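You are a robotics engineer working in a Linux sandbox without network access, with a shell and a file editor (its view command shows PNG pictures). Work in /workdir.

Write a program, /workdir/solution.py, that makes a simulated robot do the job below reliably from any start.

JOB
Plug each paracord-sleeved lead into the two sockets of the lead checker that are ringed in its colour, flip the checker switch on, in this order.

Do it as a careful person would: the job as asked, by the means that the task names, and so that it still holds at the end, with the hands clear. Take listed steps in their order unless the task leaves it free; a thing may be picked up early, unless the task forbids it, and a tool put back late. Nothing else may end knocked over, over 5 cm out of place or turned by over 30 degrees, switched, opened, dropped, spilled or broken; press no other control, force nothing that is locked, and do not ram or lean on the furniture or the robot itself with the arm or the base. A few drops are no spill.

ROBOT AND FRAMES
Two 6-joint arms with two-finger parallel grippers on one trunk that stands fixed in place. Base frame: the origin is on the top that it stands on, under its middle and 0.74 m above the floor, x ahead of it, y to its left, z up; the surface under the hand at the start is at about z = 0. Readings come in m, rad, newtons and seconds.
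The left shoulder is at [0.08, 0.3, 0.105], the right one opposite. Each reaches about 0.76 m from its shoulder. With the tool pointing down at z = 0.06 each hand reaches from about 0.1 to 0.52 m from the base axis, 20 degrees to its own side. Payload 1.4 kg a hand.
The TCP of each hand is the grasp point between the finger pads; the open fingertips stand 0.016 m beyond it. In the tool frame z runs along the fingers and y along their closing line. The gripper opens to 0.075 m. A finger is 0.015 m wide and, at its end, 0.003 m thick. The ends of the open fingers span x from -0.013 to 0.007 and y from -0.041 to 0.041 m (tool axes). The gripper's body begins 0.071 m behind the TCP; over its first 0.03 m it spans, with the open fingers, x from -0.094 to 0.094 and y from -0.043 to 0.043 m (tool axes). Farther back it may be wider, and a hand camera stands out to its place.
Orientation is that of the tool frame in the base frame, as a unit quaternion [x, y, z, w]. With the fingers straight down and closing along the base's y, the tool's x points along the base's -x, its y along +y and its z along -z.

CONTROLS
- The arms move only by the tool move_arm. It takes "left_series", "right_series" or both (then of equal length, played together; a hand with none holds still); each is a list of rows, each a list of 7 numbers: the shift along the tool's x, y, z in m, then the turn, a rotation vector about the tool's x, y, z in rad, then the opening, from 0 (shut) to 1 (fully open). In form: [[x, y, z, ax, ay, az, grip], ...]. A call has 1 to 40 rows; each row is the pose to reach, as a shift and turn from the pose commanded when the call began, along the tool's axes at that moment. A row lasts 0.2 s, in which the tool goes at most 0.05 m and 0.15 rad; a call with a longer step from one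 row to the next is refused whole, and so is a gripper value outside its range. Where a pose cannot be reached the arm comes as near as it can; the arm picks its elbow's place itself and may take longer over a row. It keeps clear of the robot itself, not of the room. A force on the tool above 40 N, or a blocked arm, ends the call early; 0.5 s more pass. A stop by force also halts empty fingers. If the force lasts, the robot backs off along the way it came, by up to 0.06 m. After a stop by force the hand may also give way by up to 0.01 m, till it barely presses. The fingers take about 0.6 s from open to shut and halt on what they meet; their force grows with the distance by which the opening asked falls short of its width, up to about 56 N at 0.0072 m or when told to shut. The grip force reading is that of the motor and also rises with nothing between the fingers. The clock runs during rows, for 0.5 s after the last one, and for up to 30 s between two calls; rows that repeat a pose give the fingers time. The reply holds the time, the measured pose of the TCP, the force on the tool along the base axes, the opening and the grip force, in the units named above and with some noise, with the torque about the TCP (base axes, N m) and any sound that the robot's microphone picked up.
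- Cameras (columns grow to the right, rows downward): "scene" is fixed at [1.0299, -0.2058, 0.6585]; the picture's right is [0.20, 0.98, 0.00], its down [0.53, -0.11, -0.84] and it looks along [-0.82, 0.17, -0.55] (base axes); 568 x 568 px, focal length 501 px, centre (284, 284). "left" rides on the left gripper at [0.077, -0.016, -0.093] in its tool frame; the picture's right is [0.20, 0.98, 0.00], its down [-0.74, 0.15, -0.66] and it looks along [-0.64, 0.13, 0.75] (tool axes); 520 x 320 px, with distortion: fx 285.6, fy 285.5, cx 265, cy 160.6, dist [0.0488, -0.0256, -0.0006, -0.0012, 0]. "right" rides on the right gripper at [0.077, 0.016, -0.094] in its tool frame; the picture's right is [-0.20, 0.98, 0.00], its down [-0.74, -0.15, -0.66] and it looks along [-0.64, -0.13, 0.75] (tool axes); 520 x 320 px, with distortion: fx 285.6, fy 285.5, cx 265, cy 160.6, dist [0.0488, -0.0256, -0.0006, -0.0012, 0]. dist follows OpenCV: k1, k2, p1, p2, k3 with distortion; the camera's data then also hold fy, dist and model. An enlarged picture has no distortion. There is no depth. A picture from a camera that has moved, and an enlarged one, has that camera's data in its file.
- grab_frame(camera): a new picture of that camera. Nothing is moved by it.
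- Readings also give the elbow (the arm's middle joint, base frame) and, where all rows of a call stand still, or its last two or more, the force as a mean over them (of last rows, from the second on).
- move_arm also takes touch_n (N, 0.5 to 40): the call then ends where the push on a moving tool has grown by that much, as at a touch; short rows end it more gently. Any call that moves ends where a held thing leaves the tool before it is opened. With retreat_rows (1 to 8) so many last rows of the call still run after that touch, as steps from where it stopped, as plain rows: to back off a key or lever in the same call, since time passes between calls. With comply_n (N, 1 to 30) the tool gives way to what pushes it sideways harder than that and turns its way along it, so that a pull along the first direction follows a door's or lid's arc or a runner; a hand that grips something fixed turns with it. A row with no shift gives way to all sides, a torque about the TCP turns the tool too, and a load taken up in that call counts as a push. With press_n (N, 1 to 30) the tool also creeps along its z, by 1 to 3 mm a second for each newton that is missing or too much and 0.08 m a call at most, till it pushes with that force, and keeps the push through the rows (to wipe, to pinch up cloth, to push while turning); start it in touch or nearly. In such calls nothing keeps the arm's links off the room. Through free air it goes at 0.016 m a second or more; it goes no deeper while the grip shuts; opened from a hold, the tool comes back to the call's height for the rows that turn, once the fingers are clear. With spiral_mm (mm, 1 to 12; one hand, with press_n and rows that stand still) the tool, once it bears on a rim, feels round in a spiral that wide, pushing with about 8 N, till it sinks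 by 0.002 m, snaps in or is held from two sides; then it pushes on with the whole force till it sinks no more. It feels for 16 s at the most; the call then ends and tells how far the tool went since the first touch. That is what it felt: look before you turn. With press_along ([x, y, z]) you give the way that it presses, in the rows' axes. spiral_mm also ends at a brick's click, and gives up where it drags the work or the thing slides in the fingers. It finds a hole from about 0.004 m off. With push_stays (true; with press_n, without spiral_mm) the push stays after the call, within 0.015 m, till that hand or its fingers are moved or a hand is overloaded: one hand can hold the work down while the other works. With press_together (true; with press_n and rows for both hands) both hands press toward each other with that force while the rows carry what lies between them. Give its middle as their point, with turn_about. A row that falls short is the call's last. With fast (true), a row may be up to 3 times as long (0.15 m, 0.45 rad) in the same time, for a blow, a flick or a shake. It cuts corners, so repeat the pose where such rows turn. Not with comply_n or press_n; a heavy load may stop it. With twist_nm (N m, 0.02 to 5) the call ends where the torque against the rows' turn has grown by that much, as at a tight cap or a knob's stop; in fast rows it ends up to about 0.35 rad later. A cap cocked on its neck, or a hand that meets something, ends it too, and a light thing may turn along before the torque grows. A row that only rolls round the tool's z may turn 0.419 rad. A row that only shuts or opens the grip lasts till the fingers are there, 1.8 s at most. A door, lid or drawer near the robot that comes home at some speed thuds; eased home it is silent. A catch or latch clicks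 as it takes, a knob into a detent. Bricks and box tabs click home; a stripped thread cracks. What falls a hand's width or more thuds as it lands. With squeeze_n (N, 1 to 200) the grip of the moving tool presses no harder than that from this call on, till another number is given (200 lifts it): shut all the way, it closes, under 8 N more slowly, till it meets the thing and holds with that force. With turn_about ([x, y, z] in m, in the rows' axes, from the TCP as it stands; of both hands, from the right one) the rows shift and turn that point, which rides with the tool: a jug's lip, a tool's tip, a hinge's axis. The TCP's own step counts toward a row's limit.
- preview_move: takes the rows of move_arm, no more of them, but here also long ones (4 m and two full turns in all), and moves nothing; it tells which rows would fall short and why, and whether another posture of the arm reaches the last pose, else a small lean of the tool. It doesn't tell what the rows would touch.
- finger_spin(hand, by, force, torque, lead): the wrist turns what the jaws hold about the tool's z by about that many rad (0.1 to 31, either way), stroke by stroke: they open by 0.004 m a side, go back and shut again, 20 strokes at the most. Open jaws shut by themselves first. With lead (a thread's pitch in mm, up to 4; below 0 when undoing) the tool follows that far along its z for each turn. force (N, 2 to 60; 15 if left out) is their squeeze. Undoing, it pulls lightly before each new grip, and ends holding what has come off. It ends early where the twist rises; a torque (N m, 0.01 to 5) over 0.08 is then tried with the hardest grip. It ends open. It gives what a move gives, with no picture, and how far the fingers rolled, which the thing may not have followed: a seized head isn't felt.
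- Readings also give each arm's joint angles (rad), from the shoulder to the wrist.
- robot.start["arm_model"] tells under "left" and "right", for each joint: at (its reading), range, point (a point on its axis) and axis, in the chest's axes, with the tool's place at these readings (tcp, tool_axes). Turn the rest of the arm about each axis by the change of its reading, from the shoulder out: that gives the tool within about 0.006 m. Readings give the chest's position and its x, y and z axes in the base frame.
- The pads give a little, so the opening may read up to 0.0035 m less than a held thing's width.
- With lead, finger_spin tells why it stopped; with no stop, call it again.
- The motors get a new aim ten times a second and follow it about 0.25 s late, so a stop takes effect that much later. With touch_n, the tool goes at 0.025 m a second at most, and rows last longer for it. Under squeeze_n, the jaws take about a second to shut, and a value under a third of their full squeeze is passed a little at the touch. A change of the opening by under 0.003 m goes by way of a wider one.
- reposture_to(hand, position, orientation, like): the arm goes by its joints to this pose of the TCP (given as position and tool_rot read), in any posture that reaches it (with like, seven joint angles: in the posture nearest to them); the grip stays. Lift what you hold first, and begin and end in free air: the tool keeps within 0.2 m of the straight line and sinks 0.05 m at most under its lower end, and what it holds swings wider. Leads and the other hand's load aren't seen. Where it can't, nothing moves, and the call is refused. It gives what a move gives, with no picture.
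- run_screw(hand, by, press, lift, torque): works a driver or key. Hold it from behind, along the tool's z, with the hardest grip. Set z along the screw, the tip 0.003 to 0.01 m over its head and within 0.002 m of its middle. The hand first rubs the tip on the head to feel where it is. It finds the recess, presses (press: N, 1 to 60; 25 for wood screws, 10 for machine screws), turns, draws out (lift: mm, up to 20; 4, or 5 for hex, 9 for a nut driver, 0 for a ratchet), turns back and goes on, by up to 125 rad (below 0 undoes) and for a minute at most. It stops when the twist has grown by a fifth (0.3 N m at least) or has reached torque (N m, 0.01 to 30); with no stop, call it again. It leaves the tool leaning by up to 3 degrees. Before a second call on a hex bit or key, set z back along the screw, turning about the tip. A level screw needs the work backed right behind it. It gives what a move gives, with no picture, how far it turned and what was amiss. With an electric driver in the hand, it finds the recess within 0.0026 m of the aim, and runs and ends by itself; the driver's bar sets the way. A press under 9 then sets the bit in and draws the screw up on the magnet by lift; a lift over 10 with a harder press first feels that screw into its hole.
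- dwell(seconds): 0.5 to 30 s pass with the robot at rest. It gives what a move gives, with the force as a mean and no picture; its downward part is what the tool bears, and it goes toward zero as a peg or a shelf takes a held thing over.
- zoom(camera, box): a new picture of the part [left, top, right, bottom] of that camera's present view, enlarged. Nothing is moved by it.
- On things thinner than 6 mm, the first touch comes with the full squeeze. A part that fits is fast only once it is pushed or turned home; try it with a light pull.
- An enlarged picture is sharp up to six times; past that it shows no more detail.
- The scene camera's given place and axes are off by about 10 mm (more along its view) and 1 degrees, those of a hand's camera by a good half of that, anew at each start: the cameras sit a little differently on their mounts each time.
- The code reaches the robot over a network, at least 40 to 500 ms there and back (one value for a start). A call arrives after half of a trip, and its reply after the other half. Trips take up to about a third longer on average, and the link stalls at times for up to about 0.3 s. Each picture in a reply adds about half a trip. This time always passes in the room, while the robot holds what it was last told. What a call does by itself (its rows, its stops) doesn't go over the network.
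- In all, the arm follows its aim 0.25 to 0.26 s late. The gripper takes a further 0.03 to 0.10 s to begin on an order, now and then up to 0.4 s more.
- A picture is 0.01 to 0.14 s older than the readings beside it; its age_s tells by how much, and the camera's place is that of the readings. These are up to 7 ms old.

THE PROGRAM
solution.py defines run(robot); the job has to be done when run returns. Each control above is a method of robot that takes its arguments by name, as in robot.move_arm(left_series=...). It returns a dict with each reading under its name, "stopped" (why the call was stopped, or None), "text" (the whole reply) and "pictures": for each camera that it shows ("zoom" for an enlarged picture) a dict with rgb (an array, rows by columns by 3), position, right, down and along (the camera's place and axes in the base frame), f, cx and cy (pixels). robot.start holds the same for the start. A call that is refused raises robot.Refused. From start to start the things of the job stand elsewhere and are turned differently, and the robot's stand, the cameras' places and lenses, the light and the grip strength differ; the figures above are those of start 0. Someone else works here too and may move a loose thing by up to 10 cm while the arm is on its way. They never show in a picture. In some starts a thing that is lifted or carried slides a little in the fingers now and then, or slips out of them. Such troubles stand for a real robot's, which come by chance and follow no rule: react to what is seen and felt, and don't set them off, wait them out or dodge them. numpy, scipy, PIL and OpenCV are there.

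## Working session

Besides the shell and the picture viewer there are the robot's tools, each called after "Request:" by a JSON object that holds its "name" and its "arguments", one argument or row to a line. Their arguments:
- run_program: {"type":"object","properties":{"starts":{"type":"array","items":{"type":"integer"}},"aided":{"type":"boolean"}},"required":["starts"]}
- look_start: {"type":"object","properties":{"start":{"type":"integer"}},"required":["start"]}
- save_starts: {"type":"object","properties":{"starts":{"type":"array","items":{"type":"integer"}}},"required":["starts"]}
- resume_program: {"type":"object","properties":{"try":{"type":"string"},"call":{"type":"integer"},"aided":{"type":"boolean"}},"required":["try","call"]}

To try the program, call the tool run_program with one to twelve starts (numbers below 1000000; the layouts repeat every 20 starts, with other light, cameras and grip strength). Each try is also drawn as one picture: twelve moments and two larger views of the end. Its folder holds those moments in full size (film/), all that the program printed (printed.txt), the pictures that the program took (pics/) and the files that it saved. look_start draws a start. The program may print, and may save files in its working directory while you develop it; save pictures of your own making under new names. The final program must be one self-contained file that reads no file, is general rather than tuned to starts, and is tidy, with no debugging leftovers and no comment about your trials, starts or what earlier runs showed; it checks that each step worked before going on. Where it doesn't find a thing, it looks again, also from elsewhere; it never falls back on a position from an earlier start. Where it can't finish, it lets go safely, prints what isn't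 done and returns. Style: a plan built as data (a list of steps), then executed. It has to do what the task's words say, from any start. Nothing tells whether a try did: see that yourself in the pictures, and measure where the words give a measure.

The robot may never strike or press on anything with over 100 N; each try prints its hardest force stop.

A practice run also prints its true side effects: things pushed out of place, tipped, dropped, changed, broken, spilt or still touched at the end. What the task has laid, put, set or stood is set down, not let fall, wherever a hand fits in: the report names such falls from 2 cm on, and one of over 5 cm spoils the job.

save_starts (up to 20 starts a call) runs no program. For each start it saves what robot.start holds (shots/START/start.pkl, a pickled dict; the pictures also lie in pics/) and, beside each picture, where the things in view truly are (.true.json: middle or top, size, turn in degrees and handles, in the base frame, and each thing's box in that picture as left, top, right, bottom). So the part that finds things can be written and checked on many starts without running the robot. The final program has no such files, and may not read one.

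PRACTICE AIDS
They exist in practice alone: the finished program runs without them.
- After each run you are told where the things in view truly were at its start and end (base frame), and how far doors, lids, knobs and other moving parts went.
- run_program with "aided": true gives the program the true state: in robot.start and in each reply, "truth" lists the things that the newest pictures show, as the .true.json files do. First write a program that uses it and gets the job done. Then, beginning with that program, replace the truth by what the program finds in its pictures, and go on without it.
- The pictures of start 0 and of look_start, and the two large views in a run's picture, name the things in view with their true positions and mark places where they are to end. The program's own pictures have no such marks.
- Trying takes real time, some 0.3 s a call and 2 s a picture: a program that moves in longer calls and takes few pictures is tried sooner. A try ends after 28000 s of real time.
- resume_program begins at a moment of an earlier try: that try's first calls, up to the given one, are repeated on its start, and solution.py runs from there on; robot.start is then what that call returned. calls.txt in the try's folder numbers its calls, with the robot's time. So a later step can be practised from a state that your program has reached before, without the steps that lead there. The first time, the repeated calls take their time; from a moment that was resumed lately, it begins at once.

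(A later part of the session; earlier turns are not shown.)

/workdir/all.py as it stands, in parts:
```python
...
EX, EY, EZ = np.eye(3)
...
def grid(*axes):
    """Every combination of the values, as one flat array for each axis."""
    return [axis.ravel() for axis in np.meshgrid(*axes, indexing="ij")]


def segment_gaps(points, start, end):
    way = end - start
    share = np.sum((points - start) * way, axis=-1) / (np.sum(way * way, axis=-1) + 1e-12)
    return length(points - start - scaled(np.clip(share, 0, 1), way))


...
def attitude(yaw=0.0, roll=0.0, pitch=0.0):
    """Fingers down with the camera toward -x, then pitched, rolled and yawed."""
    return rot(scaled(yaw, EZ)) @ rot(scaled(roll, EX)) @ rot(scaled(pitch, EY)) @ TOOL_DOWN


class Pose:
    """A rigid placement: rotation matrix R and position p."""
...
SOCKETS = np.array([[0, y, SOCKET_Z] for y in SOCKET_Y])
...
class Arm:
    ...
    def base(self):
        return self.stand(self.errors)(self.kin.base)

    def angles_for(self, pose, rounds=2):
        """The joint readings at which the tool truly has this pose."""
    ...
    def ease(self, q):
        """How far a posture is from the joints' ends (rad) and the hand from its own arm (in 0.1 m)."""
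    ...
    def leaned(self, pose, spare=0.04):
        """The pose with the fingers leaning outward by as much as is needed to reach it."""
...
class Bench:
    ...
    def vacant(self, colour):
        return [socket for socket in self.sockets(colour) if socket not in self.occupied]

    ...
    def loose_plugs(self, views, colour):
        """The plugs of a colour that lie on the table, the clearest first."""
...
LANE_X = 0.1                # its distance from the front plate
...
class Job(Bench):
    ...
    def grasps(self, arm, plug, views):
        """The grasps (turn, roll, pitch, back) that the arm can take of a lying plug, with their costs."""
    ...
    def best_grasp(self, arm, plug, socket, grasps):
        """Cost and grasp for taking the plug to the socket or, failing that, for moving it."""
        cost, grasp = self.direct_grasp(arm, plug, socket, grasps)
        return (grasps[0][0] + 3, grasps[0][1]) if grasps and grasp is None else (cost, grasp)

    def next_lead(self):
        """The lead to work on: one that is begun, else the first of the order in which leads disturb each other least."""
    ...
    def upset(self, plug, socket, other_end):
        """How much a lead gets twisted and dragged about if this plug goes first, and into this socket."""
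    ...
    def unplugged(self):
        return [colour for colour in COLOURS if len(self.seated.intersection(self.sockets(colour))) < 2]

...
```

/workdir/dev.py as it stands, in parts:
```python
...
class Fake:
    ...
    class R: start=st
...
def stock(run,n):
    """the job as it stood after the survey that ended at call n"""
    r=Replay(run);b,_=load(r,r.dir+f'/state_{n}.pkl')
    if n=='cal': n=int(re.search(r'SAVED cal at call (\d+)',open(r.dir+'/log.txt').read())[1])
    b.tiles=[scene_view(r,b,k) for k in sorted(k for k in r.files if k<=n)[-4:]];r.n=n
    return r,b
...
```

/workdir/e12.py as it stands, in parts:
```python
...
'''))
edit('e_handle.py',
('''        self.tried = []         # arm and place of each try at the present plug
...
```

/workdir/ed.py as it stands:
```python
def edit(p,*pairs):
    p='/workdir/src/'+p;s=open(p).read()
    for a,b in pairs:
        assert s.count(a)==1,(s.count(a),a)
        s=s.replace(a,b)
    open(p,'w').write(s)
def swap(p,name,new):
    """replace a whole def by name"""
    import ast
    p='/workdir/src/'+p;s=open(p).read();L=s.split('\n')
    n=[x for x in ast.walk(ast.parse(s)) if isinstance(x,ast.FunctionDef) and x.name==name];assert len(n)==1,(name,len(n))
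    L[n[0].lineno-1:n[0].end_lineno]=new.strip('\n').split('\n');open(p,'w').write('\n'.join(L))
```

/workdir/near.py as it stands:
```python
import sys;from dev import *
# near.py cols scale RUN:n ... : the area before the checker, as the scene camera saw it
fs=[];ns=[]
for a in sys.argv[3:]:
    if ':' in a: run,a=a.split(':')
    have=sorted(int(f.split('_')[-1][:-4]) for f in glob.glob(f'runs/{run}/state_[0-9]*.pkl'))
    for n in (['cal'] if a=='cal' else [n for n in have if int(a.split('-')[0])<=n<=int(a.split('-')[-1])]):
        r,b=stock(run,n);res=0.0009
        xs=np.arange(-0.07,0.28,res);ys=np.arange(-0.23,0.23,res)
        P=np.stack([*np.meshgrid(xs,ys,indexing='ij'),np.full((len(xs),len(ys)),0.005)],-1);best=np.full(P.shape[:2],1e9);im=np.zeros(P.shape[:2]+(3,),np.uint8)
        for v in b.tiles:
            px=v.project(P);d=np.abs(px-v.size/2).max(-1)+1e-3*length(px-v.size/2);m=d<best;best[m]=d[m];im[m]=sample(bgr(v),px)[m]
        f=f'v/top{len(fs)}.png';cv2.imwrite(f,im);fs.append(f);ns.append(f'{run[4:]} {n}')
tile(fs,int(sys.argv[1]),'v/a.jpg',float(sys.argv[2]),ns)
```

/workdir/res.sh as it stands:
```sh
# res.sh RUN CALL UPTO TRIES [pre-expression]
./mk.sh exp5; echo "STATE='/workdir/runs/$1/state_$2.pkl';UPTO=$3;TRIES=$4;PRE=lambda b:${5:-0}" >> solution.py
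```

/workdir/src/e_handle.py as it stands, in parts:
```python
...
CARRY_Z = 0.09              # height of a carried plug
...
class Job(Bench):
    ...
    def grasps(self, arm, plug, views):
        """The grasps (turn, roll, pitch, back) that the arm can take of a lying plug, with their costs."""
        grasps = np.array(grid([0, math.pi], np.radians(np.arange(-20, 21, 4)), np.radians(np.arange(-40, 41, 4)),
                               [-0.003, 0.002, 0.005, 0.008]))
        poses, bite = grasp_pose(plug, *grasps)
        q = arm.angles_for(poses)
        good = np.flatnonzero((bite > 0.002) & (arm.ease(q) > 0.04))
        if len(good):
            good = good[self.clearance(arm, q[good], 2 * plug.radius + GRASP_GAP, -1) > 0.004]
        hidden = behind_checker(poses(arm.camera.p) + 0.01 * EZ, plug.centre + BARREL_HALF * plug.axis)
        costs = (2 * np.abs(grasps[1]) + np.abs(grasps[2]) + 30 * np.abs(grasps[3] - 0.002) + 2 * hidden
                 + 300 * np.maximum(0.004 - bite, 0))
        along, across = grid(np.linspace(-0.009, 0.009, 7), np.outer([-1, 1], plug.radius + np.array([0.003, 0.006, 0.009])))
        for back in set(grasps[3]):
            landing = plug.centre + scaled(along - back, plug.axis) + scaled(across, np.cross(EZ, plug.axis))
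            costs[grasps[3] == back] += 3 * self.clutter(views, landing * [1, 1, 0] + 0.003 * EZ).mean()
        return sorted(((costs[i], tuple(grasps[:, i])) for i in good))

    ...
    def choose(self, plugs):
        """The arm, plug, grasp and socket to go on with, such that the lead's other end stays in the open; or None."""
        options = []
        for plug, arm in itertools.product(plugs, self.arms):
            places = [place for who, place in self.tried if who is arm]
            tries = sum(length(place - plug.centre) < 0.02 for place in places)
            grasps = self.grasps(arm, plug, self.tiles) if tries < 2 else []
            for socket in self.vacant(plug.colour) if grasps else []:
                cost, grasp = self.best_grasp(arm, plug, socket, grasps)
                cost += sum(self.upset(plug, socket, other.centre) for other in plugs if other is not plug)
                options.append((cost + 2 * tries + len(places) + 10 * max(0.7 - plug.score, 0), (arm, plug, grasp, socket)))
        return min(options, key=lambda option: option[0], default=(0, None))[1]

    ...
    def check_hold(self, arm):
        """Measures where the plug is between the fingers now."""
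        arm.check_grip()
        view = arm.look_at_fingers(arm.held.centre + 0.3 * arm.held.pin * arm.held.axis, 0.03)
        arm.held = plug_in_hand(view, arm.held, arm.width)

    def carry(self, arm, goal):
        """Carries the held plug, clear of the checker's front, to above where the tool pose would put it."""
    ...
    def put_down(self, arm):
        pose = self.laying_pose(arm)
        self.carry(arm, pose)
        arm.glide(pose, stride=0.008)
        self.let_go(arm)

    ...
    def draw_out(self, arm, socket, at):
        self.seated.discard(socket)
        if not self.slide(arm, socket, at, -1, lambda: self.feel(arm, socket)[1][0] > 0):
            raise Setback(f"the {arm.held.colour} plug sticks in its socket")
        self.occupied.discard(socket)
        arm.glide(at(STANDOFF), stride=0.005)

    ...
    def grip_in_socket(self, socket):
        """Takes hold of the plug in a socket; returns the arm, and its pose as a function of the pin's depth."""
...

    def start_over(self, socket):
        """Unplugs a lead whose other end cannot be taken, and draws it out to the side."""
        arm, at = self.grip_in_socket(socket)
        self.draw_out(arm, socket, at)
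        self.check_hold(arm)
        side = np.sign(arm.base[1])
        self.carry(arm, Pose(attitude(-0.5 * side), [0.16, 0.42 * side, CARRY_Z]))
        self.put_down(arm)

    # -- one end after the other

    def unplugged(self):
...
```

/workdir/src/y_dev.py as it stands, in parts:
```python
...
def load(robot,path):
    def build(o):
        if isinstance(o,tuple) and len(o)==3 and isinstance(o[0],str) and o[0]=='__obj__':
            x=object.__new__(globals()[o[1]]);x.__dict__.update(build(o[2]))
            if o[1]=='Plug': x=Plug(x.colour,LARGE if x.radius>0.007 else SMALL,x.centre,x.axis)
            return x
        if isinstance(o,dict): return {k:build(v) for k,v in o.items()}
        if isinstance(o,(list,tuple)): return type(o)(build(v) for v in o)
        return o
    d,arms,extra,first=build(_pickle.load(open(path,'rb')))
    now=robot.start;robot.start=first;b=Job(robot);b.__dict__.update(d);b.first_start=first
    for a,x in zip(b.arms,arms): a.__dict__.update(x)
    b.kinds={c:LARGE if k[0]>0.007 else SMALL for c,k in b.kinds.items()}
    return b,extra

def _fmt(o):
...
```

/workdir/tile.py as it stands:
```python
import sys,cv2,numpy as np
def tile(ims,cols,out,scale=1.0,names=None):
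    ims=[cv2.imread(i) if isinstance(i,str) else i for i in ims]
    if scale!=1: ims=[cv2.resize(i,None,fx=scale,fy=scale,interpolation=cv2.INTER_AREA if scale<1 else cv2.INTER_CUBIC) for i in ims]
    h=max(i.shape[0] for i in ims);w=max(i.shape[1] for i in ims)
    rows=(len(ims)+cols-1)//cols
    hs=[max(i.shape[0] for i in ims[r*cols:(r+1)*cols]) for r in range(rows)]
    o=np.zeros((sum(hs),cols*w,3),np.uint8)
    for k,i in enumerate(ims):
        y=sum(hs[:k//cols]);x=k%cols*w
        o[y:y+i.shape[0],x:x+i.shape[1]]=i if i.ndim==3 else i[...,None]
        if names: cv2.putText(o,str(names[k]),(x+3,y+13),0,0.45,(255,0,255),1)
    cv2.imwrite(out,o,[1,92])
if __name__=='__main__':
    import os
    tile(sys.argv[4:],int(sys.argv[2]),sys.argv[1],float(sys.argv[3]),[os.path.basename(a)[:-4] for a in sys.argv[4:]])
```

View /workdir/v/a.jpg

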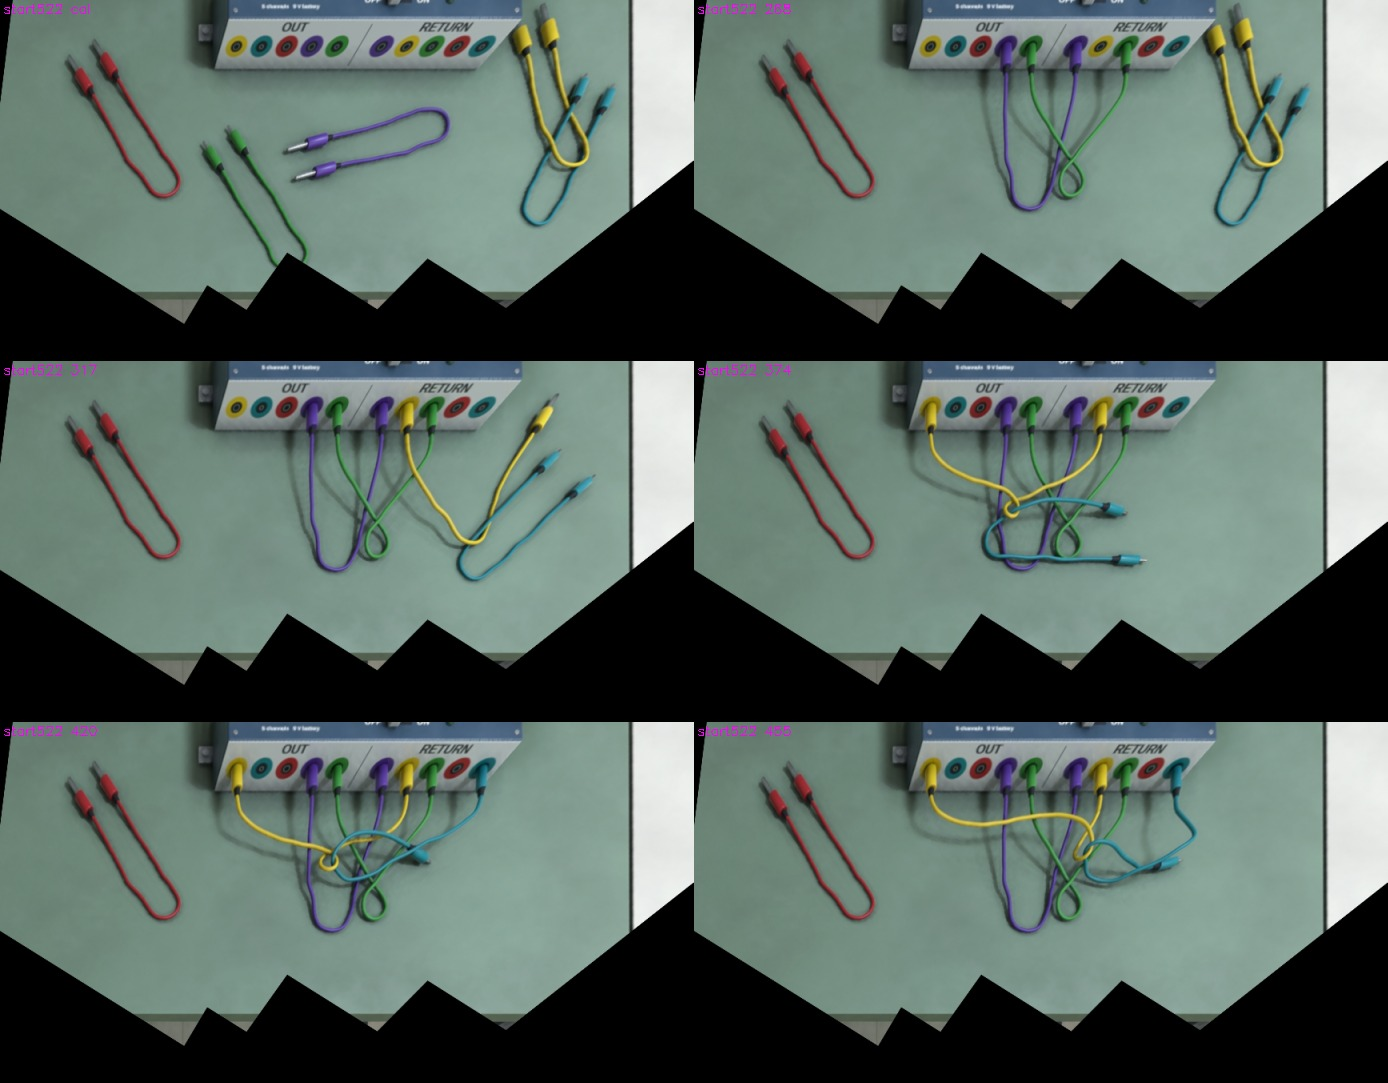

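```bash
cd /workdir && for r in 023_start502 016_start302 016_start322; do grep "choose(" runs/$r/log.txt | grep "teal\|yellow" | cut -c1-260; echo; done; python3 near.py 4 0.7 023_start502:360-480 016_start302:360-480 016_start322:360-480 023_start522:670-725 023_start522:880-890
```

```text
265-265 t406 choose((<yellow c[-47.9 301.    7.5] yaw -165.7 up -1.2 s0.94>, <yellow c[-38.1 260.1   7.5] yaw -162.6 up -1.1 s0.86>)) -> (L, <yellow c[-38.1 260.1   7.5] yaw -162.6 up -1.1 s0.86>, (0, 0, 0, 0.002), 6)
315-315 t467 choose((<yellow c[ -9.4 289.7   7.5] yaw 150.6 up -0.9 s0.91>)) -> (L, <yellow c[ -9.4 289.7   7.5] yaw 150.6 up -0.9 s0.91>, (0, 0, 0, 0.002), 0)
373-373 t538 choose((<teal c[199.8  99.3   6. ] yaw 80.9 up 0.9 s0.85>, <teal c[153.4  95.9   6. ] yaw 77.4 up 0.7 s0.81>)) -> (L, <teal c[153.4  95.9   6. ] yaw 77.4 up 0.7 s0.81>, (0, 0, 0, 0.002), 1)
420-420 t599 choose((<teal c[154.9 103.8   6. ] yaw 64.8 up -0.3 s0.91>)) -> (L, <teal c[154.9 103.8   6. ] yaw 64.8 up -0.3 s0.91>, (0, 0, 0, 0.002), 9)

264-264 t391 choose((<yellow c[-38.3 260.5   7.5] yaw -162.8 up -0.6 s0.95>, <yellow c[-48.  301.3   7.5] yaw -166.0 up -1.0 s0.94>)) -> (L, <yellow c[-38.3 260.5   7.5] yaw -162.8 up -0.6 s0.95>, (0, 0, 0, 0.002), 6)
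313-313 t451 choose((<yellow c[ -7.6 287.4   7.5] yaw 148.6 up -0.8 s0.94>)) -> (L, <yellow c[ -7.6 287.4   7.5] yaw 148.6 up -0.8 s0.94>, (0, 0, 0, 0.002), 0)
372-372 t522 choose((<teal c[195.  130.7   6. ] yaw 82.3 up 3.1 s0.92>, <teal c[120.4 105.9   6. ] yaw 77.9 up -2.0 s0.84>)) -> (L, <teal c[120.4 105.9   6. ] yaw 77.9 up -2.0 s0.84>, (0, 0, 0, 0.002), 9)
426-426 t599 choose((<teal c[220.3 126.    6. ] yaw 75.8 up -2.1 s0.99>)) -> (L, <teal c[220.3 126.    6. ] yaw 75.8 up -2.1 s0.99>, (0, 0, 0, 0.002), 1)

265-265 t439 choose((<yellow c[-38.1 260.2   7.5] yaw -162.4 up -1.0 s0.95>, <yellow c[-47.8 301.1   7.5] yaw -166.1 up -0.9 s0.95>)) -> (L, <yellow c[-38.1 260.2   7.5] yaw -162.4 up -1.0 s0.95>, (0, 0, 0, 0.002), 6)
315-315 t505 choose((<yellow c[ -8.8 287.2   7.5] yaw 148.5 up -0.8 s0.94>)) -> (L, <yellow c[ -8.8 287.2   7.5] yaw 148.5 up -0.8 s0.94>, (0, 0, 0, 0.002), 0)
373-373 t583 choose((<teal c[196.9 115.3   6. ] yaw 85.0 up 3.2 s0.92>, <teal c[146.  110.3   6. ] yaw 80.1 up 1.6 s0.85>)) -> (L, <teal c[146.  110.3   6. ] yaw 80.1 up 1.6 s0.85>, (0, 0, 0, 0.002), 9)
419-419 t647 choose((<teal c[219.6 125.2   6. ] yaw 73.3 up 0.0 s0.89>)) -> (L, <teal c[219.6 125.2   6. ] yaw 73.3 up 0.0 s0.89>, (0, 0, 0, 0.002), 1)
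```

View /workdir/v/a.jpg

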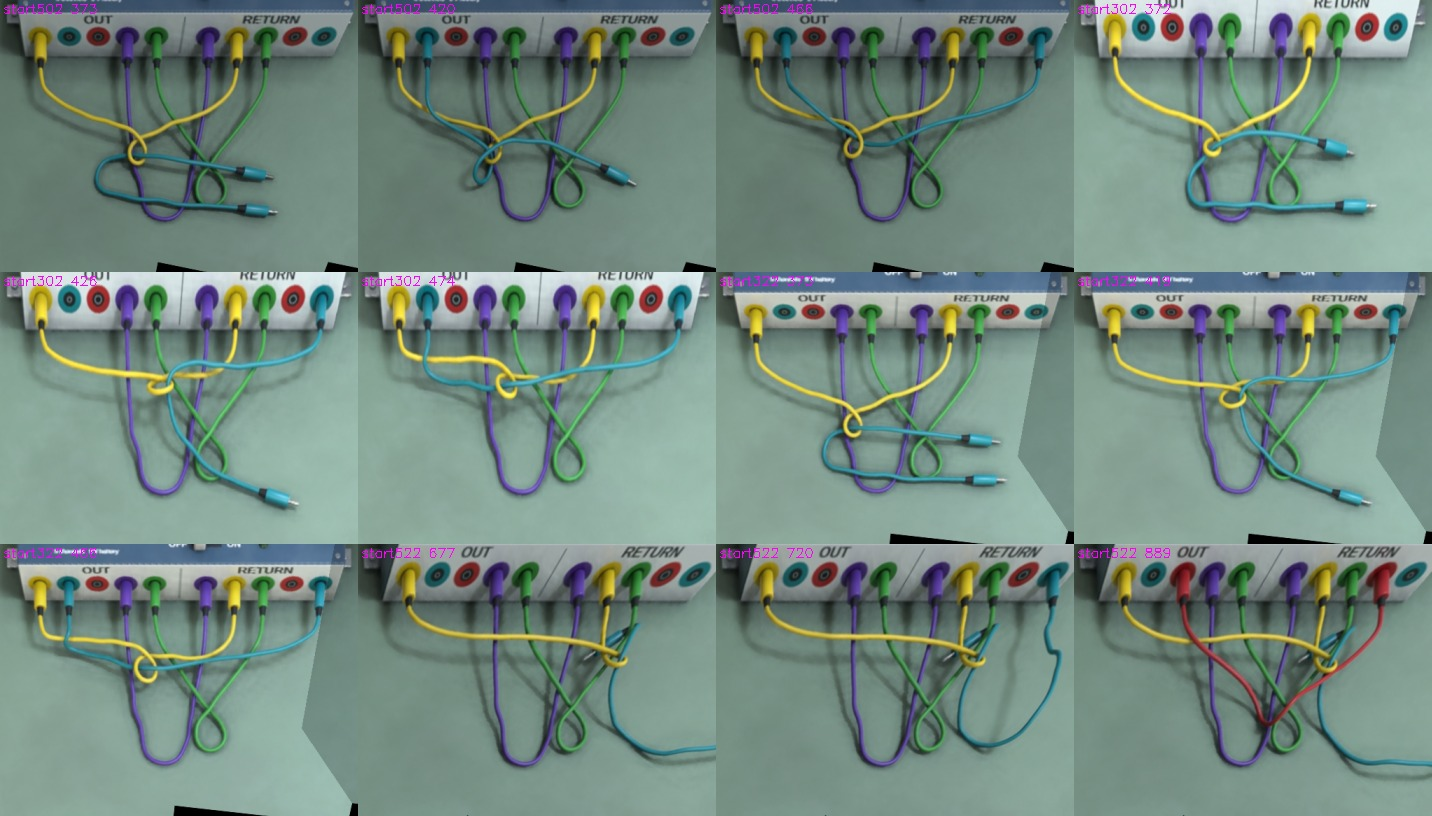

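```bash
cd /workdir && cat dev.py; cat > t70.py <<'E'
import sys,pickle;from dev import *
out={}
for run in sorted(os.path.basename(p) for g in sys.argv[2:] for p in glob.glob('runs/'+g)):
    have=['cal']+sorted(int(f.split('_')[-1][:-4]) for f in glob.glob(f'runs/{run}/state_[0-9]*.pkl'))
    for n in have[:9:2]:
        r,b=stock(run,n);b.drags=collections.Counter();b.tried=[]
        if not b.unplugged(): continue
        c=b.next_lead();plugs=b.loose_plugs(b.tiles,c);opts=[]
        for plug,arm in itertools.product(plugs,b.arms):
            g=b.grasps(arm,plug,b.tiles)
            for s in b.vacant(c) if g else []:
                cost,grasp=b.best_grasp(arm,plug,s,g);o=[p for p in plugs if p is not plug]
                opts.append(dict(arm=arm.side,c=plug.centre,ax=plug.axis,score=plug.score,s=s,cost=cost,o=o[0].centre if o else None,up=b.upset(plug,s,o[0].centre) if o else 0))
        out[run,n,c]=opts
pickle.dump(out,open(sys.argv[1],'wb'))
E
(python3 t70.py o1.pkl '023_*' & python3 t70.py o2.pkl '016_*'; wait)
```

```text
import pickle,sys,time,json,glob
_s=''.join(open(f).read() for f in sorted(glob.glob('/workdir/src/[a-w]_*.py')));open('/workdir/all.py','w').write(_s);exec(compile(_s,'/workdir/all.py','exec'))
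from tile import tile
np.set_printoptions(precision=4,suppress=True,linewidth=170)
def mkview(p,gain=np.ones(3)):
    p=dict(p)
    if p['rgb'].ndim<3:p['rgb']=cv2.imdecode(p['rgb'],1)
    v=View(p,gain);v.raw=np.ascontiguousarray(p['rgb'][...,::-1]);return v
def dots(im,px,col,r=0):
    for u in np.atleast_2d(px):
        if np.abs(u).max()<1e4: cv2.circle(im,(int(round(u[0])),int(round(u[1]))),r,col,-1)
ORDER='yellow teal red purple green purple yellow green red teal'.split()
KIND=dict(yellow=LARGE,red=LARGE,purple=LARGE,teal=SMALL,green=SMALL)
def true_plugs(T):
    o=[]
    for t in T:
        if t['name'].endswith(' plug'):
            c=t['name'].split()[0];k=KIND[c];a=heading(np.radians(t['yaw']+90))
            o.append(Plug(c,k,np.array(t['centre'])-a*(k[1]-0.010)/2,a))
    return o
class Replay:
    """Plays a recorded try back to the program."""
    class Refused(Exception): pass
    def __init__(s,d):
        d=glob.glob(f'/workdir/runs/{d}')[0];f=open(d+'/calls.pkl','rb');s.start=pickle.load(f);s.calls=[];s.n=0;s.dir=d;s.clock=0;s.truth=s.start.get('truth')
        try:
            while True:s.calls.append(pickle.load(f))
        except EOFError: pass
        files=iter(sorted(glob.glob(d+'/pics/*_zoom.png'),key=lambda p:int(p.split('/')[-1].split('_')[0])))
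        s.files={i+1:next(files,None) for i,c in enumerate(s.calls) if c[0]=='zoom' and not isinstance(c[2],str)}
    def pic(s,n): return dict(s.calls[n-1][2]['pictures']['zoom'],rgb=cv2.imread(s.files[n])[...,::-1])
    def __getattr__(s,name):
        def call(**kw):
            n,k,r=s.calls[s.n];s.n+=1
            assert n==name,(s.n,n,name)
            if isinstance(r,str): raise s.Refused(r)
            if n=='zoom': r=dict(r,pictures={'zoom':s.pic(s.n)});s.truth=r.get('truth')
            s.last=r;s.clock=r.get('clock',s.clock)
            return r
        return call
def bgr(v): return np.ascontiguousarray((np.clip(v.rgb,0,1)*255).astype(np.uint8)[...,::-1])
class Fake:
    Refused=KeyError
    def __init__(s,n): s.start=pickle.load(open(f'/workdir/shots/{n}/start.pkl','rb'))
def fake_bench(n):
    b=Job(Fake(n));T=json.load(open(glob.glob(f'/workdir/shots/{n}/pics/*scene.true.json')[0]))
    T=T if isinstance(T,list) else T['things']
    sw=[t for t in T if 'switch' in t['name']][0]['centre'];org=np.array([sw[0]+.0253,sw[1]-.02,0])
    b.colours=ORDER;b.kinds=KIND
    for a in b.arms:
        a.origin=Pose(np.eye(3),-org);a.errors=ERROR_TERMS[:,0].copy()
        def send(angles,a=a,**k):
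            a.q=angles[-1];a.reading=a.kin.forward(a.q);a.sent=angles
        a.send=send;a.glide(a.leaned(a.pose.shifted((0.2 - a.pose.p[2]) * EZ)), b.rest_pose(a))
    return b,[p.moved(b.arms[0].origin) for p in true_plugs(T)]
def jac(kin,q):
    L=kin.links(q);p=kin.forward(q).p
    ax=np.array([l.R@a for l,a in zip(L,kin.axes)]);pt=np.array([l(x) for l,x in zip(L,kin.points)])
    return np.hstack([np.cross(ax,p-pt),ax]).T
def moves(run,side,lo,hi):
    r=Replay(run);st=r.start if 'arm_model' in r.start else Fake(0).start
    class R: start=st
    a=Arm(R,side)
    for i,(n,k,rep) in enumerate(r.calls,1):
        if isinstance(rep,str) or f'{side}_position' not in rep: continue
        before=a.reading;q0=a.q;a.read(rep)
        if lo<=i<=hi:
            row=np.array(k.get(f'{side}_series',[[0]*7])[-1],float)
            cmd=before@Pose(rot(row[3:6]),row[:3]);w=np.r_[rep.get(f'{side}_mean force',rep[f'{side}_ft_force']),rep[f'{side}_ft_torque']]
            yield dict(i=i,name=n,opts={x:y for x,y in k.items() if 'series' not in x},q0=q0,q=a.q,qc=a.kin.solve(cmd),lag=cmd.p-a.reading.p,moved=a.reading.p-before.p,w=w,tau=jac(a.kin,a.q).T@w,rep=rep,kin=a.kin)
exec(open('/workdir/src/y_dev.py').read())
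np.set_printoptions(precision=2,suppress=True,linewidth=200)
def seek(r,b,n):
    """set the replay just before call n"""
    for nm,k,rep in r.calls[:n-1]:
        for a in b.arms:
            if f'{a.side}_series' in k and not isinstance(rep,str): a.read(rep);a.aim=a.q
    r.n=n-1
def draw(v,p,col=(0,0,255),im=None):
    im=bgr(v) if im is None else im
    dots(im,v.project(p.outline(v.pose.p)[0]),col);dots(im,v.project(p.tip),col,1);return im
def show(tag,p): print(tag,'c',p.centre*1000,'ax',p.axis*1000,'tip',p.tip*1000,'score %.2f'%p.score)
def chain(run):
    """joint readings and commanded aims of every move"""
    r=Replay(run);b,_=load(r,r.dir+'/state_cal.pkl');arms=[Arm(r,s) for s in SIDES];out=[]
    for a,c in zip(arms,b.arms): a.errors=c.errors;a.origin=c.origin;a.cmd=a.kin.forward(a.q)
    for i,(n,k,rep) in enumerate(r.calls,1):
        for a in arms:
            if f'{a.side}_series' in k and not isinstance(rep,str):
                row=np.array(k[f'{a.side}_series'][-1],float);a.cmd=a.cmd@Pose(rot(row[3:6]),row[:3]);a.read(rep)
                if rep['stopped']: a.cmd=a.kin.forward(a.q)
                a.aim=a.kin.solve(a.cmd)
                import copy;x=copy.copy(a);x.i=i;x.rep=rep;out.append(x)
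    return out
def parse_plugs(s):
    o=[]
    for c,v,y,u,sc in re.findall(r'<(\w+) c\[([^\]]*)\] yaw (\S+) up (\S+) s(\S+?)>',s):
        y,u=np.radians([float(y),float(u)]);p=Plug(c,KIND[c],np.array(v.split(),float)/1000,heading(y)*np.cos(u)+np.sin(u)*EZ);p.score=float(sc);o.append(p)
    return o
def holds(run):
    r=Replay(run);b,_=load(r,r.dir+'/state_cal.pkl');first=True
    for l in open(r.dir+'/log.txt'):
        if ' approach(' in l: first=True
        m=re.match(r'\d+-(\d+) t\d+ check_hold\((.)\).* w (\S+)',l)
        if m:
            a=b.arms['LR'.index(m[2])];v=View(r.pic(int(m[1])),a.gain);v.pose=a.camera
            yield int(m[1]),a,v,parse_plugs(l)[-1],float(m[3])/1000,first;first=False
def scene_view(r,b,n):
    v=View(r.pic(n),b.gain);v.pose=b.scene.pose;return v
fmt=_fmt
def stock(run,n):
    """the job as it stood after the survey that ended at call n"""
    r=Replay(run);b,_=load(r,r.dir+f'/state_{n}.pkl')
    if n=='cal': n=int(re.search(r'SAVED cal at call (\d+)',open(r.dir+'/log.txt').read())[1])
    b.tiles=[scene_view(r,b,k) for k in sorted(k for k in r.files if k<=n)[-4:]];r.n=n
    return r,b
def spots(run):
    """every spot_plug call: call number, arm, view, plug before, plug seen"""
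    r=Replay(run);b,_=load(r,r.dir+'/state_cal.pkl');ch=chain(run)
    for l in open(r.dir+'/log.txt'):
        m=re.match(r'\d+-(\d+) t\d+ spot_plug\((.), .*, (\S+)\) ->',l)
        if m:
            n=int(m[1]);side=SIDES['LR'.index(m[2])];a=[x for x in ch if x.side==side and x.i<n][-1]
            v=View(r.pic(n),a.gain);v.pose=a.pose@a.camera
            yield (n,a,v,*parse_plugs(l)[:2],float(m[3]))Traceback (most recent call last):
  File "/workdir/t70.py", line 3, in <module>
    for run in sorted(os.path.basename(p) for g in sys.argv[2:] for p in glob.glob('runs/'+g)):
               ~~~~~~^^^^^^^^^^^^^^^^^^^^^^^^^^^^^^^^^^^^^^^^^^^^^^^^^^^^^^^^^^^^^^^^^^^^^^^^^
  File "/workdir/t70.py", line 3, in <genexpr>
    for run in sorted(os.path.basename(p) for g in sys.argv[2:] for p in glob.glob('runs/'+g)):
                      ^^
NameError: name 'os' is not defined. Did you forget to import 'os'?
Traceback (most recent call last):
  File "/workdir/t70.py", line 3, in <module>
    for run in sorted(os.path.basename(p) for g in sys.argv[2:] for p in glob.glob('runs/'+g)):
               ~~~~~~^^^^^^^^^^^^^^^^^^^^^^^^^^^^^^^^^^^^^^^^^^^^^^^^^^^^^^^^^^^^^^^^^^^^^^^^^
  File "/workdir/t70.py", line 3, in <genexpr>
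    for run in sorted(os.path.basename(p) for g in sys.argv[2:] for p in glob.glob('runs/'+g)):
                      ^^
NameError: name 'os' is not defined. Did you forget to import 'os'?
```

```bash
cd /workdir && sed -i 's/^import sys,pickle;/import os,sys,pickle;/' t70.py && (OMP_NUM_THREADS=1 python3 t70.py o1.pkl '023_*' & OMP_NUM_THREADS=1 python3 t70.py o2.pkl '016_*'; wait); cat > t71.py <<'E'
from dev import *
O={**pickle.load(open('o1.pkl','rb')),**pickle.load(open('o2.pkl','rb'))}
def old(o): return o['cost']+o['up']+10*max(.7-o['score'],0)
def gap(o): return 1 if o['o'] is None else float(segment_gaps(o['o']*[1,1,0],o['c']*[1,1,0],(SOCKETS[o['s']]+LANE_X*EX)*[1,1,0]))
def new(o): return o['cost']+o['up']+5*max(.7-o['score'],0)+1.5*(gap(o)<0.03)
def f(o,k): return f"{o['arm'][0]} {(o['c'][:2]*1000).round()} s{o['score']:.2f} ->{o['s']} g{o['cost']:.2f} u{o['up']:.2f} gap {gap(o)*1000:.0f} ={k(o):.2f}"
for key,opts in O.items():
    if not opts: print(key,'none');continue
    a,b=min(opts,key=old),min(opts,key=new)
    if a is not b or gap(a)<0.03 or a['o'] is None: print(key,f(a,old),'| NEW',f(b,new))
    if key[0][-3:] in('522','502','302','322') and key[2]=='teal' and key[1]<400:
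        for o in sorted(opts,key=old)[:5]: print('    ',key[0],f(o,old),'%.2f'%new(o))
print(len(O),sorted(round(o['score'],2) for opts in O.values() for o in {round(x['score'],4):x for x in opts}.values())[:12])
E
python3 t71.py
```

```text
     023_start502 l [153.  96.] s0.81 ->1 g0.45 u2.19 gap 47 =2.64 2.64
     023_start502 l [153.  96.] s0.81 ->9 g0.45 u2.61 gap 47 =3.06 3.06
     023_start502 l [200.  99.] s0.85 ->9 g0.07 u4.06 gap 31 =4.13 4.13
     023_start502 l [200.  99.] s0.85 ->1 g0.07 u4.81 gap 42 =4.88 4.88
('023_start522', 374, 'teal') l [198. 129.] s0.81 ->9 g0.43 u4.06 gap 43 =4.49 | NEW l [126. 116.] s0.57 ->9 g0.77 u2.59 gap 73 =4.03
     023_start522 l [198. 129.] s0.81 ->9 g0.43 u4.06 gap 43 =4.49 4.49
     023_start522 l [126. 116.] s0.57 ->9 g0.77 u2.59 gap 73 =4.70 4.03
     023_start522 l [126. 116.] s0.57 ->1 g0.78 u3.00 gap 73 =5.10 4.44
     023_start522 l [198. 129.] s0.81 ->1 g0.44 u5.07 gap 63 =5.51 5.51
('023_start522', 455, 'teal') l [112. 185.] s0.72 ->1 g0.60 u0.00 gap 1000 =0.60 | NEW l [112. 185.] s0.72 ->1 g0.60 u0.00 gap 1000 =0.60
('023_start529', 476, 'teal') l [ 38. 249.] s0.82 ->9 g0.50 u3.40 gap 29 =3.90 | NEW l [ 38. 249.] s0.82 ->9 g0.50 u3.40 gap 29 =5.40
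     016_start302 l [120. 106.] s0.84 ->9 g0.84 u2.63 gap 78 =3.47 3.47
     016_start302 l [120. 106.] s0.84 ->1 g0.85 u2.93 gap 79 =3.78 3.78
     016_start302 l [195. 131.] s0.92 ->9 g0.67 u3.99 gap 54 =4.65 4.65
     016_start302 l [195. 131.] s0.92 ->1 g0.67 u4.83 gap 62 =5.50 5.50
     016_start302 r [120. 106.] s0.84 ->9 g5.15 u2.63 gap 78 =7.78 7.78
('016_start305', 489, 'teal') l [ 86. 290.] s0.74 ->9 g1.48 u3.60 gap 13 =5.08 | NEW l [ 86. 290.] s0.74 ->9 g1.48 u3.60 gap 13 =6.58
('016_start307', 307, 'yellow') l [ 88. 169.] s0.79 ->0 g0.43 u0.00 gap 1000 =0.43 | NEW l [ 88. 169.] s0.79 ->0 g0.43 u0.00 gap 1000 =0.43
('016_start307', 402, 'green') r [ 125. -206.] s0.92 ->7 g0.50 u0.00 gap 1000 =0.50 | NEW r [ 125. -206.] s0.92 ->7 g0.50 u0.00 gap 1000 =0.50
('016_start307', 500, 'red') r [ 171. -333.] s1.00 ->8 g0.62 u0.00 gap 1000 =0.62 | NEW r [ 171. -333.] s1.00 ->8 g0.62 u0.00 gap 1000 =0.62
('016_start309', 307, 'yellow') l [ 87. 163.] s0.71 ->0 g0.39 u0.00 gap 1000 =0.39 | NEW l [ 87. 163.] s0.71 ->0 g0.39 u0.00 gap 1000 =0.39
('016_start309', 402, 'green') r [ 111. -217.] s0.92 ->7 g0.27 u0.00 gap 1000 =0.27 | NEW r [ 111. -217.] s0.92 ->7 g0.27 u0.00 gap 1000 =0.27
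('016_start309', 498, 'red') r [ 124. -317.] s0.95 ->8 g0.44 u0.00 gap 1000 =0.44 | NEW r [ 124. -317.] s0.95 ->8 g0.44 u0.00 gap 1000 =0.44
('016_start312', 'cal', 'purple') r [87. 20.] s0.95 ->5 g0.43 u0.74 gap 26 =1.17 | NEW r [87. 20.] s0.95 ->3 g0.43 u1.45 gap 44 =1.88
('016_start312', 312, 'yellow') r [ 68. 143.] s0.79 ->0 g0.45 u0.00 gap 1000 =0.45 | NEW r [ 68. 143.] s0.79 ->0 g0.45 u0.00 gap 1000 =0.45
('016_start312', 409, 'green') r [  86. -200.] s0.92 ->7 g0.50 u0.00 gap 1000 =0.50 | NEW r [  86. -200.] s0.92 ->7 g0.50 u0.00 gap 1000 =0.50
('016_start312', 508, 'red') r [  86. -283.] s0.95 ->8 g0.53 u0.00 gap 1000 =0.53 | NEW r [  86. -283.] s0.95 ->8 g0.53 u0.00 gap 1000 =0.53
('016_start315', 153, 'purple') l [238. -67.] s0.97 ->3 g4.06 u0.00 gap 1000 =4.06 | NEW l [238. -67.] s0.97 ->3 g4.06 u0.00 gap 1000 =4.06
('016_start315', 219, 'purple') l [177.  22.] s0.89 ->3 g0.86 u0.00 gap 1000 =0.86 | NEW l [177.  22.] s0.89 ->3 g0.86 u0.00 gap 1000 =0.86
('016_start315', 310, 'green') r [  96. -196.] s0.87 ->7 g0.18 u0.00 gap 1000 =0.18 | NEW r [  96. -196.] s0.87 ->7 g0.18 u0.00 gap 1000 =0.18
('016_start315', 405, 'yellow') l [ 71. 197.] s0.94 ->0 g0.02 u0.00 gap 1000 =0.02 | NEW l [ 71. 197.] s0.94 ->0 g0.02 u0.00 gap 1000 =0.02
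     016_start322 l [146. 110.] s0.85 ->9 g0.08 u2.60 gap 51 =2.68 2.68
     016_start322 l [146. 110.] s0.85 ->1 g0.09 u2.60 gap 51 =2.69 2.69
     016_start322 l [197. 115.] s0.92 ->9 g0.04 u4.07 gap 31 =4.11 4.11
     016_start322 l [197. 115.] s0.92 ->1 g0.05 u4.98 gap 46 =5.02 5.02
120 [np.float64(0.57), np.float64(0.65), np.float64(0.71), np.float64(0.72), np.float64(0.73), np.float64(0.74), np.float64(0.79), np.float64(0.79), np.float64(0.79), np.float64(0.79), np.float64(0.8), np.float64(0.8)]
```

```bash
cd /workdir && python3 - <<'E'
from ed import *
edit('e_handle.py',("10 * max(0.7 - plug.score, 0), (arm, plug, grasp, socket)))","3 * max(0.7 - plug.score, 0), (arm, plug, grasp, socket)))"),
("""        along, across = grid(np.linspace(-0.009, 0.009, 7), np.outer([-1, 1], plug.radius + np.array([0.003, 0.006, 0.009])))
""","""        along, across = grid(np.linspace(-0.009, 0.009, 7), np.outer([-1, 1], plug.radius + 0.003 * np.arange(1, 4)))
"""))
swap('e_handle.py','start_over','''
    def start_over(self, socket):
        """Unplugs a lead whose other end cannot be taken, and draws it out to the side, farther each time."""
        arm, at = self.grip_in_socket(socket)
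        self.draw_out(arm, socket, at)
        self.check_hold(arm)
        side, more = np.sign(arm.base[1]), min(self.drags[arm.held.colour] - 1, 2)
        place = np.array([0.16, 0.42 * side, CARRY_Z]) + more * np.array([0.02, 0.03 * side, 0.1])
        self.carry(arm, Pose(attitude(-0.5 * side), place))
        self.put_down(arm)
''')
E
cat > t72.py <<'E'
from dev import *
for run in ('023_start522','023_start503'):
    r,b=stock(run,'cal')
    for arm in b.arms:
        side=np.sign(arm.base[1])
        for more in range(3):
            place = np.array([0.16, 0.42 * side, CARRY_Z]) + more * np.array([0.02, 0.03 * side, 0.1])
            p=arm.leaned(Pose(attitude(-0.5*side),place));q=arm.angles_for(p);print(run,arm.side,more,'ease %.2f'%arm.ease(q),'lean %.0f'%np.degrees(np.arccos(-p.R[2,2])))
E
python3 t72.py; sh res.sh 023_start522 744 7 5
```

```text
023_start522 left 0 ease 0.06 lean 3
023_start522 left 1 ease 0.05 lean 21
023_start522 left 2 ease 0.41 lean 48
023_start522 right 0 ease 0.04 lean 2
023_start522 right 1 ease 0.10 lean 21
023_start522 right 2 ease 0.23 lean 41
023_start503 left 0 ease 0.28 lean 0
023_start503 left 1 ease 0.04 lean 10
023_start503 left 2 ease 0.09 lean 31
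023_start503 right 0 ease 0.23 lean 0
023_start503 right 1 ease 0.04 lean 12
023_start503 right 2 ease 0.16 lean 34
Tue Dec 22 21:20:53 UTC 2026
```

Request:
{"name": "resume_program", "arguments": {
  "try": "023_start522",
  "call": 744
}}

```text
start 522: the program ran to its end; ended at 1126 s after 70 calls; force stops 1, the hardest at 40 N; side effects: none; picture: runs/024_start522/film.png
truly, at the start (base frame, m): yellow lead middle [0.371, 0.379, 0.006]; yellow plug middle [0.252, 0.322, 0.008], turned 108.0 degrees; yellow plug middle [0.242, 0.364, 0.008], turned 105.0 degrees; teal lead middle [0.452, 0.383, 0.003]; teal plug middle [0.334, 0.412, 0.006], turned 66.0 degrees; teal plug middle [0.35, 0.453, 0.006], turned 66.0 degrees; red lead middle [0.413, -0.247, 0.003]; red plug middle [0.315, -0.335, 0.008], turned 122.0 degrees; red plug middle [0.292, -0.298, 0.008], turned 122.0 degrees; purple lead middle [0.403, 0.137, 0.003]; purple plug middle [0.459, 0.019, 0.008], turned -164.0 degrees; purple plug middle [0.417, 0.007, 0.008], turned -164.0 degrees; green lead middle [0.525, -0.053, 0.003]; green plug middle [0.435, -0.137, 0.006], turned 123.0 degrees; green plug middle [0.411, -0.1, 0.006], turned 123.0 degrees; checker switch middle [0.275, 0.087, 0.079], slid to 0.0 (shut 0.0, open 0.018)
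truly, at the end (base frame, m): yellow lead middle [0.38, 0.045, 0.036]; yellow plug middle [0.305, 0.133, 0.034], turned 91.0 degrees; yellow plug middle [0.305, -0.111, 0.034], turned 91.0 degrees; teal lead middle [0.495, 0.252, 0.02]; teal plug middle [0.402, 0.153, 0.027], turned 91.0 degrees; teal plug middle [0.479, 0.387, 0.007], turned 73.0 degrees; red lead middle [0.413, -0.247, 0.003]; red plug middle [0.315, -0.335, 0.008], turned 122.0 degrees; red plug middle [0.292, -0.298, 0.008], turned 122.0 degrees; purple lead middle [0.431, 0.047, 0.016]; purple plug middle [0.305, -0.003, 0.034], turned 90.0 degrees; purple plug middle [0.305, 0.097, 0.034], turned 90.0 degrees; green lead middle [0.42, 0.103, 0.021]; green plug middle [0.313, 0.168, 0.034], turned 89.0 degrees; green plug middle [0.313, 0.033, 0.034], turned 91.0 degrees; checker switch middle [0.275, 0.087, 0.079], slid to 0.0 (shut 0.0, open 0.018)
truly, parts that move: checker switch slides from 0 (shut) to 18 (open) mm: 0 at the start, 0 to 0 on the way, 0 at the end
CRASH
```

```bash
cd /workdir && grep -v feel runs/024_start522/log.txt | cut -c1-220
```

```text
0-4 t0 survey() -> None occ [] seated 7 knob 22.5
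SAVED cal at call 4
4-4 t0 next_lead() -> teal
4-4 t0 find_loose(teal) -> (<teal c[ 51.1 103.9   6. ] yaw -57.1 up -0.0 s0.64>)
4-4 t0 choose((<teal c[ 51.1 103.9   6. ] yaw -57.1 up -0.0 s0.64>)) -> (L, <teal c[ 51.1 103.9   6. ] yaw -57.1 up -0.0 s0.64>, (3.14, -0.0698, 0.279, -0.003), 1)
5-7 t1051 spot_plug(L, <teal c[ 51.1 103.9   6. ] yaw -57.1 up -0.0 s0.64>, 0.05) -> (<teal c[78.5 74.9  9.8] yaw -59.5 up -21.1 s0.67>, view)
4-7 approach(L, <teal c[ 51.1 103.9   6. ] yaw -57.1 up -0.0 s0.64>, (3.14, -0.0698, 0.279, -0.003), 1) SETBACK another lead hangs over the teal plug
7-7 t1051 free_hands() -> None
7-16 t1059 survey() -> None occ [] seated 7 knob 22.5
SAVED 16 at call 16
16-16 t1059 next_lead() -> teal
16-16 t1059 find_loose(teal) -> (<teal c[ 53.5 100.3   6. ] yaw -55.1 up -0.0 s0.65>)
16-16 t1059 choose((<teal c[ 53.5 100.3   6. ] yaw -55.1 up -0.0 s0.65>)) -> (L, <teal c[ 53.5 100.3   6. ] yaw -55.1 up -0.0 s0.65>, (3.14, -0.0698, 0, -0.003), 1)
17-19 spot_plug(L, <teal c[ 53.5 100.3   6. ] yaw -55.1 up -0.0 s0.65>, 0.05) SETBACK the teal plug is not to be seen where it was
16-19 approach(L, <teal c[ 53.5 100.3   6. ] yaw -55.1 up -0.0 s0.65>, (3.14, -0.0698, 0, -0.003), 1) SETBACK the teal plug is not to be seen where it was
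19-19 t1064 free_hands() -> None
19-28 t1072 survey() -> None occ [] seated 7 knob 22.5
SAVED 28 at call 28
28-28 t1072 next_lead() -> teal
28-28 t1072 find_loose(teal) -> (<teal c[ 51.  103.9   6. ] yaw -56.7 up -0.0 s0.65>)
28-28 t1072 choose((<teal c[ 51.  103.9   6. ] yaw -56.7 up -0.0 s0.65>)) -> None
  [37] {'heard': 'pop'}
39-40 t1092 check_hold(L) -> None <teal c[ 1.4 -0.1 11.4] yaw 0.0 up -0.3 s0.59> w 10.6
51-51 t1103 laying_pose(L) -> P[181.3 319.7  18.4]
57-60 t1118 let_go(L) -> None
51-60 t1118 put_down(L) -> None
28-60 t1118 start_over(9) -> None
60-60 t1118 free_hands() -> None
60-70 t1126 survey() -> None occ [] seated 6 knob 22.5
SAVED 70 at call 70
70-70 t1126 next_lead() -> red
70-70 t1126 find_loose(red) -> (<red c[   0.7 -357.     7.5] yaw -148.5 up -1.2 s0.95>, <red c[  24.1 -394.2    7.5] yaw -148.5 up -1.1 s0.94>)
Traceback (most recent call last):
  File "solution.py", line 1954, in run
    try: main(REC)
         ~~~~^^^^^
  File "solution.py", line 2022, in main
    t=execute(step._replace(tries=TRIES),b)
  File "solution.py", line 1906, in execute
    trouble = attempt(step.action, 1) or trouble
              ~~~~~~~^^^^^^^^^^^^^^^^
  File "solution.py", line 1891, in attempt
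    action()
    ~~~~~~^^
  File "solution.py", line 1828, in plug_an_end
    choice = self.choose(plugs)
  File "solution.py", line 2000, in g
    try: r=f(*a,**k)
           ~^^^^^^^^
  File "solution.py", line 1517, in choose
    cost += sum(self.upset(plug, socket, other.centre) for other in plugs if other is not plug)
            ~~~^^^^^^^^^^^^^^^^^^^^^^^^^^^^^^^^^^^^^^^^^^^^^^^^^^^^^^^^^^^^^^^^^^^^^^^^^^^^^^^^
  File "solution.py", line 1517, in <genexpr>
    cost += sum(self.upset(plug, socket, other.centre) for other in plugs if other is not plug)
                ~~~~~~~~~~^^^^^^^^^^^^^^^^^^^^^^^^^^^^
  File "solution.py", line 1506, in upset
    return 0.8 * twists + 2.2 * (1 + self.drags[plug.colour]) * passes_over + 30 * drag + 5 * length(lanes - ends).sum()
                                     ~~~~~~~~~~^^^^^^^^^^^^^
KeyError: 'red'

real 81.75978064537048 cpu 7.871223033
```

```bash
cd /workdir && python3 - <<'E'
from ed import *
edit('y_dev.py',("    return b,extra\n","    b.drags=collections.Counter(b.drags if isinstance(b.drags,dict) else {})\n    return b,extra\n"))
E
sh res.sh 023_start522 744 7 5 "(b.drags.update(teal=2),setattr(b,'next_lead',lambda:'teal'),attempt(lambda:b.start_over(9),1),b.take_stock())"
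```

```text
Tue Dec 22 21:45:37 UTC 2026
```

Request:
{"name": "resume_program", "arguments": {
  "try": "023_start522",
  "call": 744
}}

```text
start 522: the program ran to its end; ended at 1104 s after 49 calls; force stops 0; side effects: none; picture: runs/025_start522/film.png
truly, at the start (base frame, m): yellow lead middle [0.371, 0.379, 0.006]; yellow plug middle [0.252, 0.322, 0.008], turned 108.0 degrees; yellow plug middle [0.242, 0.364, 0.008], turned 105.0 degrees; teal lead middle [0.452, 0.383, 0.003]; teal plug middle [0.334, 0.412, 0.006], turned 66.0 degrees; teal plug middle [0.35, 0.453, 0.006], turned 66.0 degrees; red lead middle [0.413, -0.247, 0.003]; red plug middle [0.315, -0.335, 0.008], turned 122.0 degrees; red plug middle [0.292, -0.298, 0.008], turned 122.0 degrees; purple lead middle [0.403, 0.137, 0.003]; purple plug middle [0.459, 0.019, 0.008], turned -164.0 degrees; purple plug middle [0.417, 0.007, 0.008], turned -164.0 degrees; green lead middle [0.525, -0.053, 0.003]; green plug middle [0.435, -0.137, 0.006], turned 123.0 degrees; green plug middle [0.411, -0.1, 0.006], turned 123.0 degrees; checker switch middle [0.275, 0.087, 0.079], slid to 0.0 (shut 0.0, open 0.018)
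truly, at the end (base frame, m): yellow lead middle [0.376, 0.045, 0.04]; yellow plug middle [0.305, 0.133, 0.034], turned 90.0 degrees; yellow plug middle [0.305, -0.111, 0.034], turned 91.0 degrees; teal lead middle [0.495, 0.253, 0.019]; teal plug middle [0.386, 0.143, 0.045], turned 91.0 degrees; teal plug middle [0.471, 0.406, 0.006], turned 84.0 degrees; red lead middle [0.413, -0.247, 0.003]; red plug middle [0.315, -0.335, 0.008], turned 122.0 degrees; red plug middle [0.292, -0.298, 0.008], turned 122.0 degrees; purple lead middle [0.431, 0.048, 0.016]; purple plug middle [0.305, -0.003, 0.034], turned 90.0 degrees; purple plug middle [0.305, 0.097, 0.034], turned 90.0 degrees; green lead middle [0.419, 0.103, 0.021]; green plug middle [0.313, 0.168, 0.034], turned 89.0 degrees; green plug middle [0.313, 0.033, 0.034], turned 91.0 degrees; checker switch middle [0.275, 0.087, 0.079], slid to 0.0 (shut 0.0, open 0.018)
truly, parts that move: checker switch slides from 0 (shut) to 18 (open) mm: 0 at the start, 0 to 0 on the way, 0 at the end
CRASH
```

```bash
cd /workdir && grep -v "feel\|SAVED\|free_h\|next_lead" runs/025_start522/log.txt | cut -c1-220
```

```text
0-4 t0 survey() -> None occ [] seated 7 knob 22.5
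  [14] {'heard': 'pop'}
16-17 t1066 check_hold(L) -> None <teal c[ 1.7 -0.1 11.4] yaw 0.1 up -0.3 s0.73> w 10.7
4-30 start_over(9) SETBACK the left hand's load snagged
30-30 t1080 laying_pose(L) -> P[181.6 319.6  18.4]
36-39 t1096 let_go(L) -> None
30-39 t1096 put_down(L) -> None
39-49 t1103 survey() -> None occ [] seated 6 knob 22.5
Traceback (most recent call last):
  File "solution.py", line 1954, in run
    try: main(REC)
         ~~~~^^^^^
  File "solution.py", line 2021, in main
    PRE(b)
    ~~~^^^
  File "solution.py", line 2027, in <lambda>
  File "solution.py", line 2018, in take_stock
    stock(b);save(b,REC.n)
             ~~~~^^^^^^^^^
  File "solution.py", line 1966, in save
AttributeError: Can't get local object '<lambda>.<locals>.<lambda>'

real 76.60236668586731 cpu 4.281183368
```

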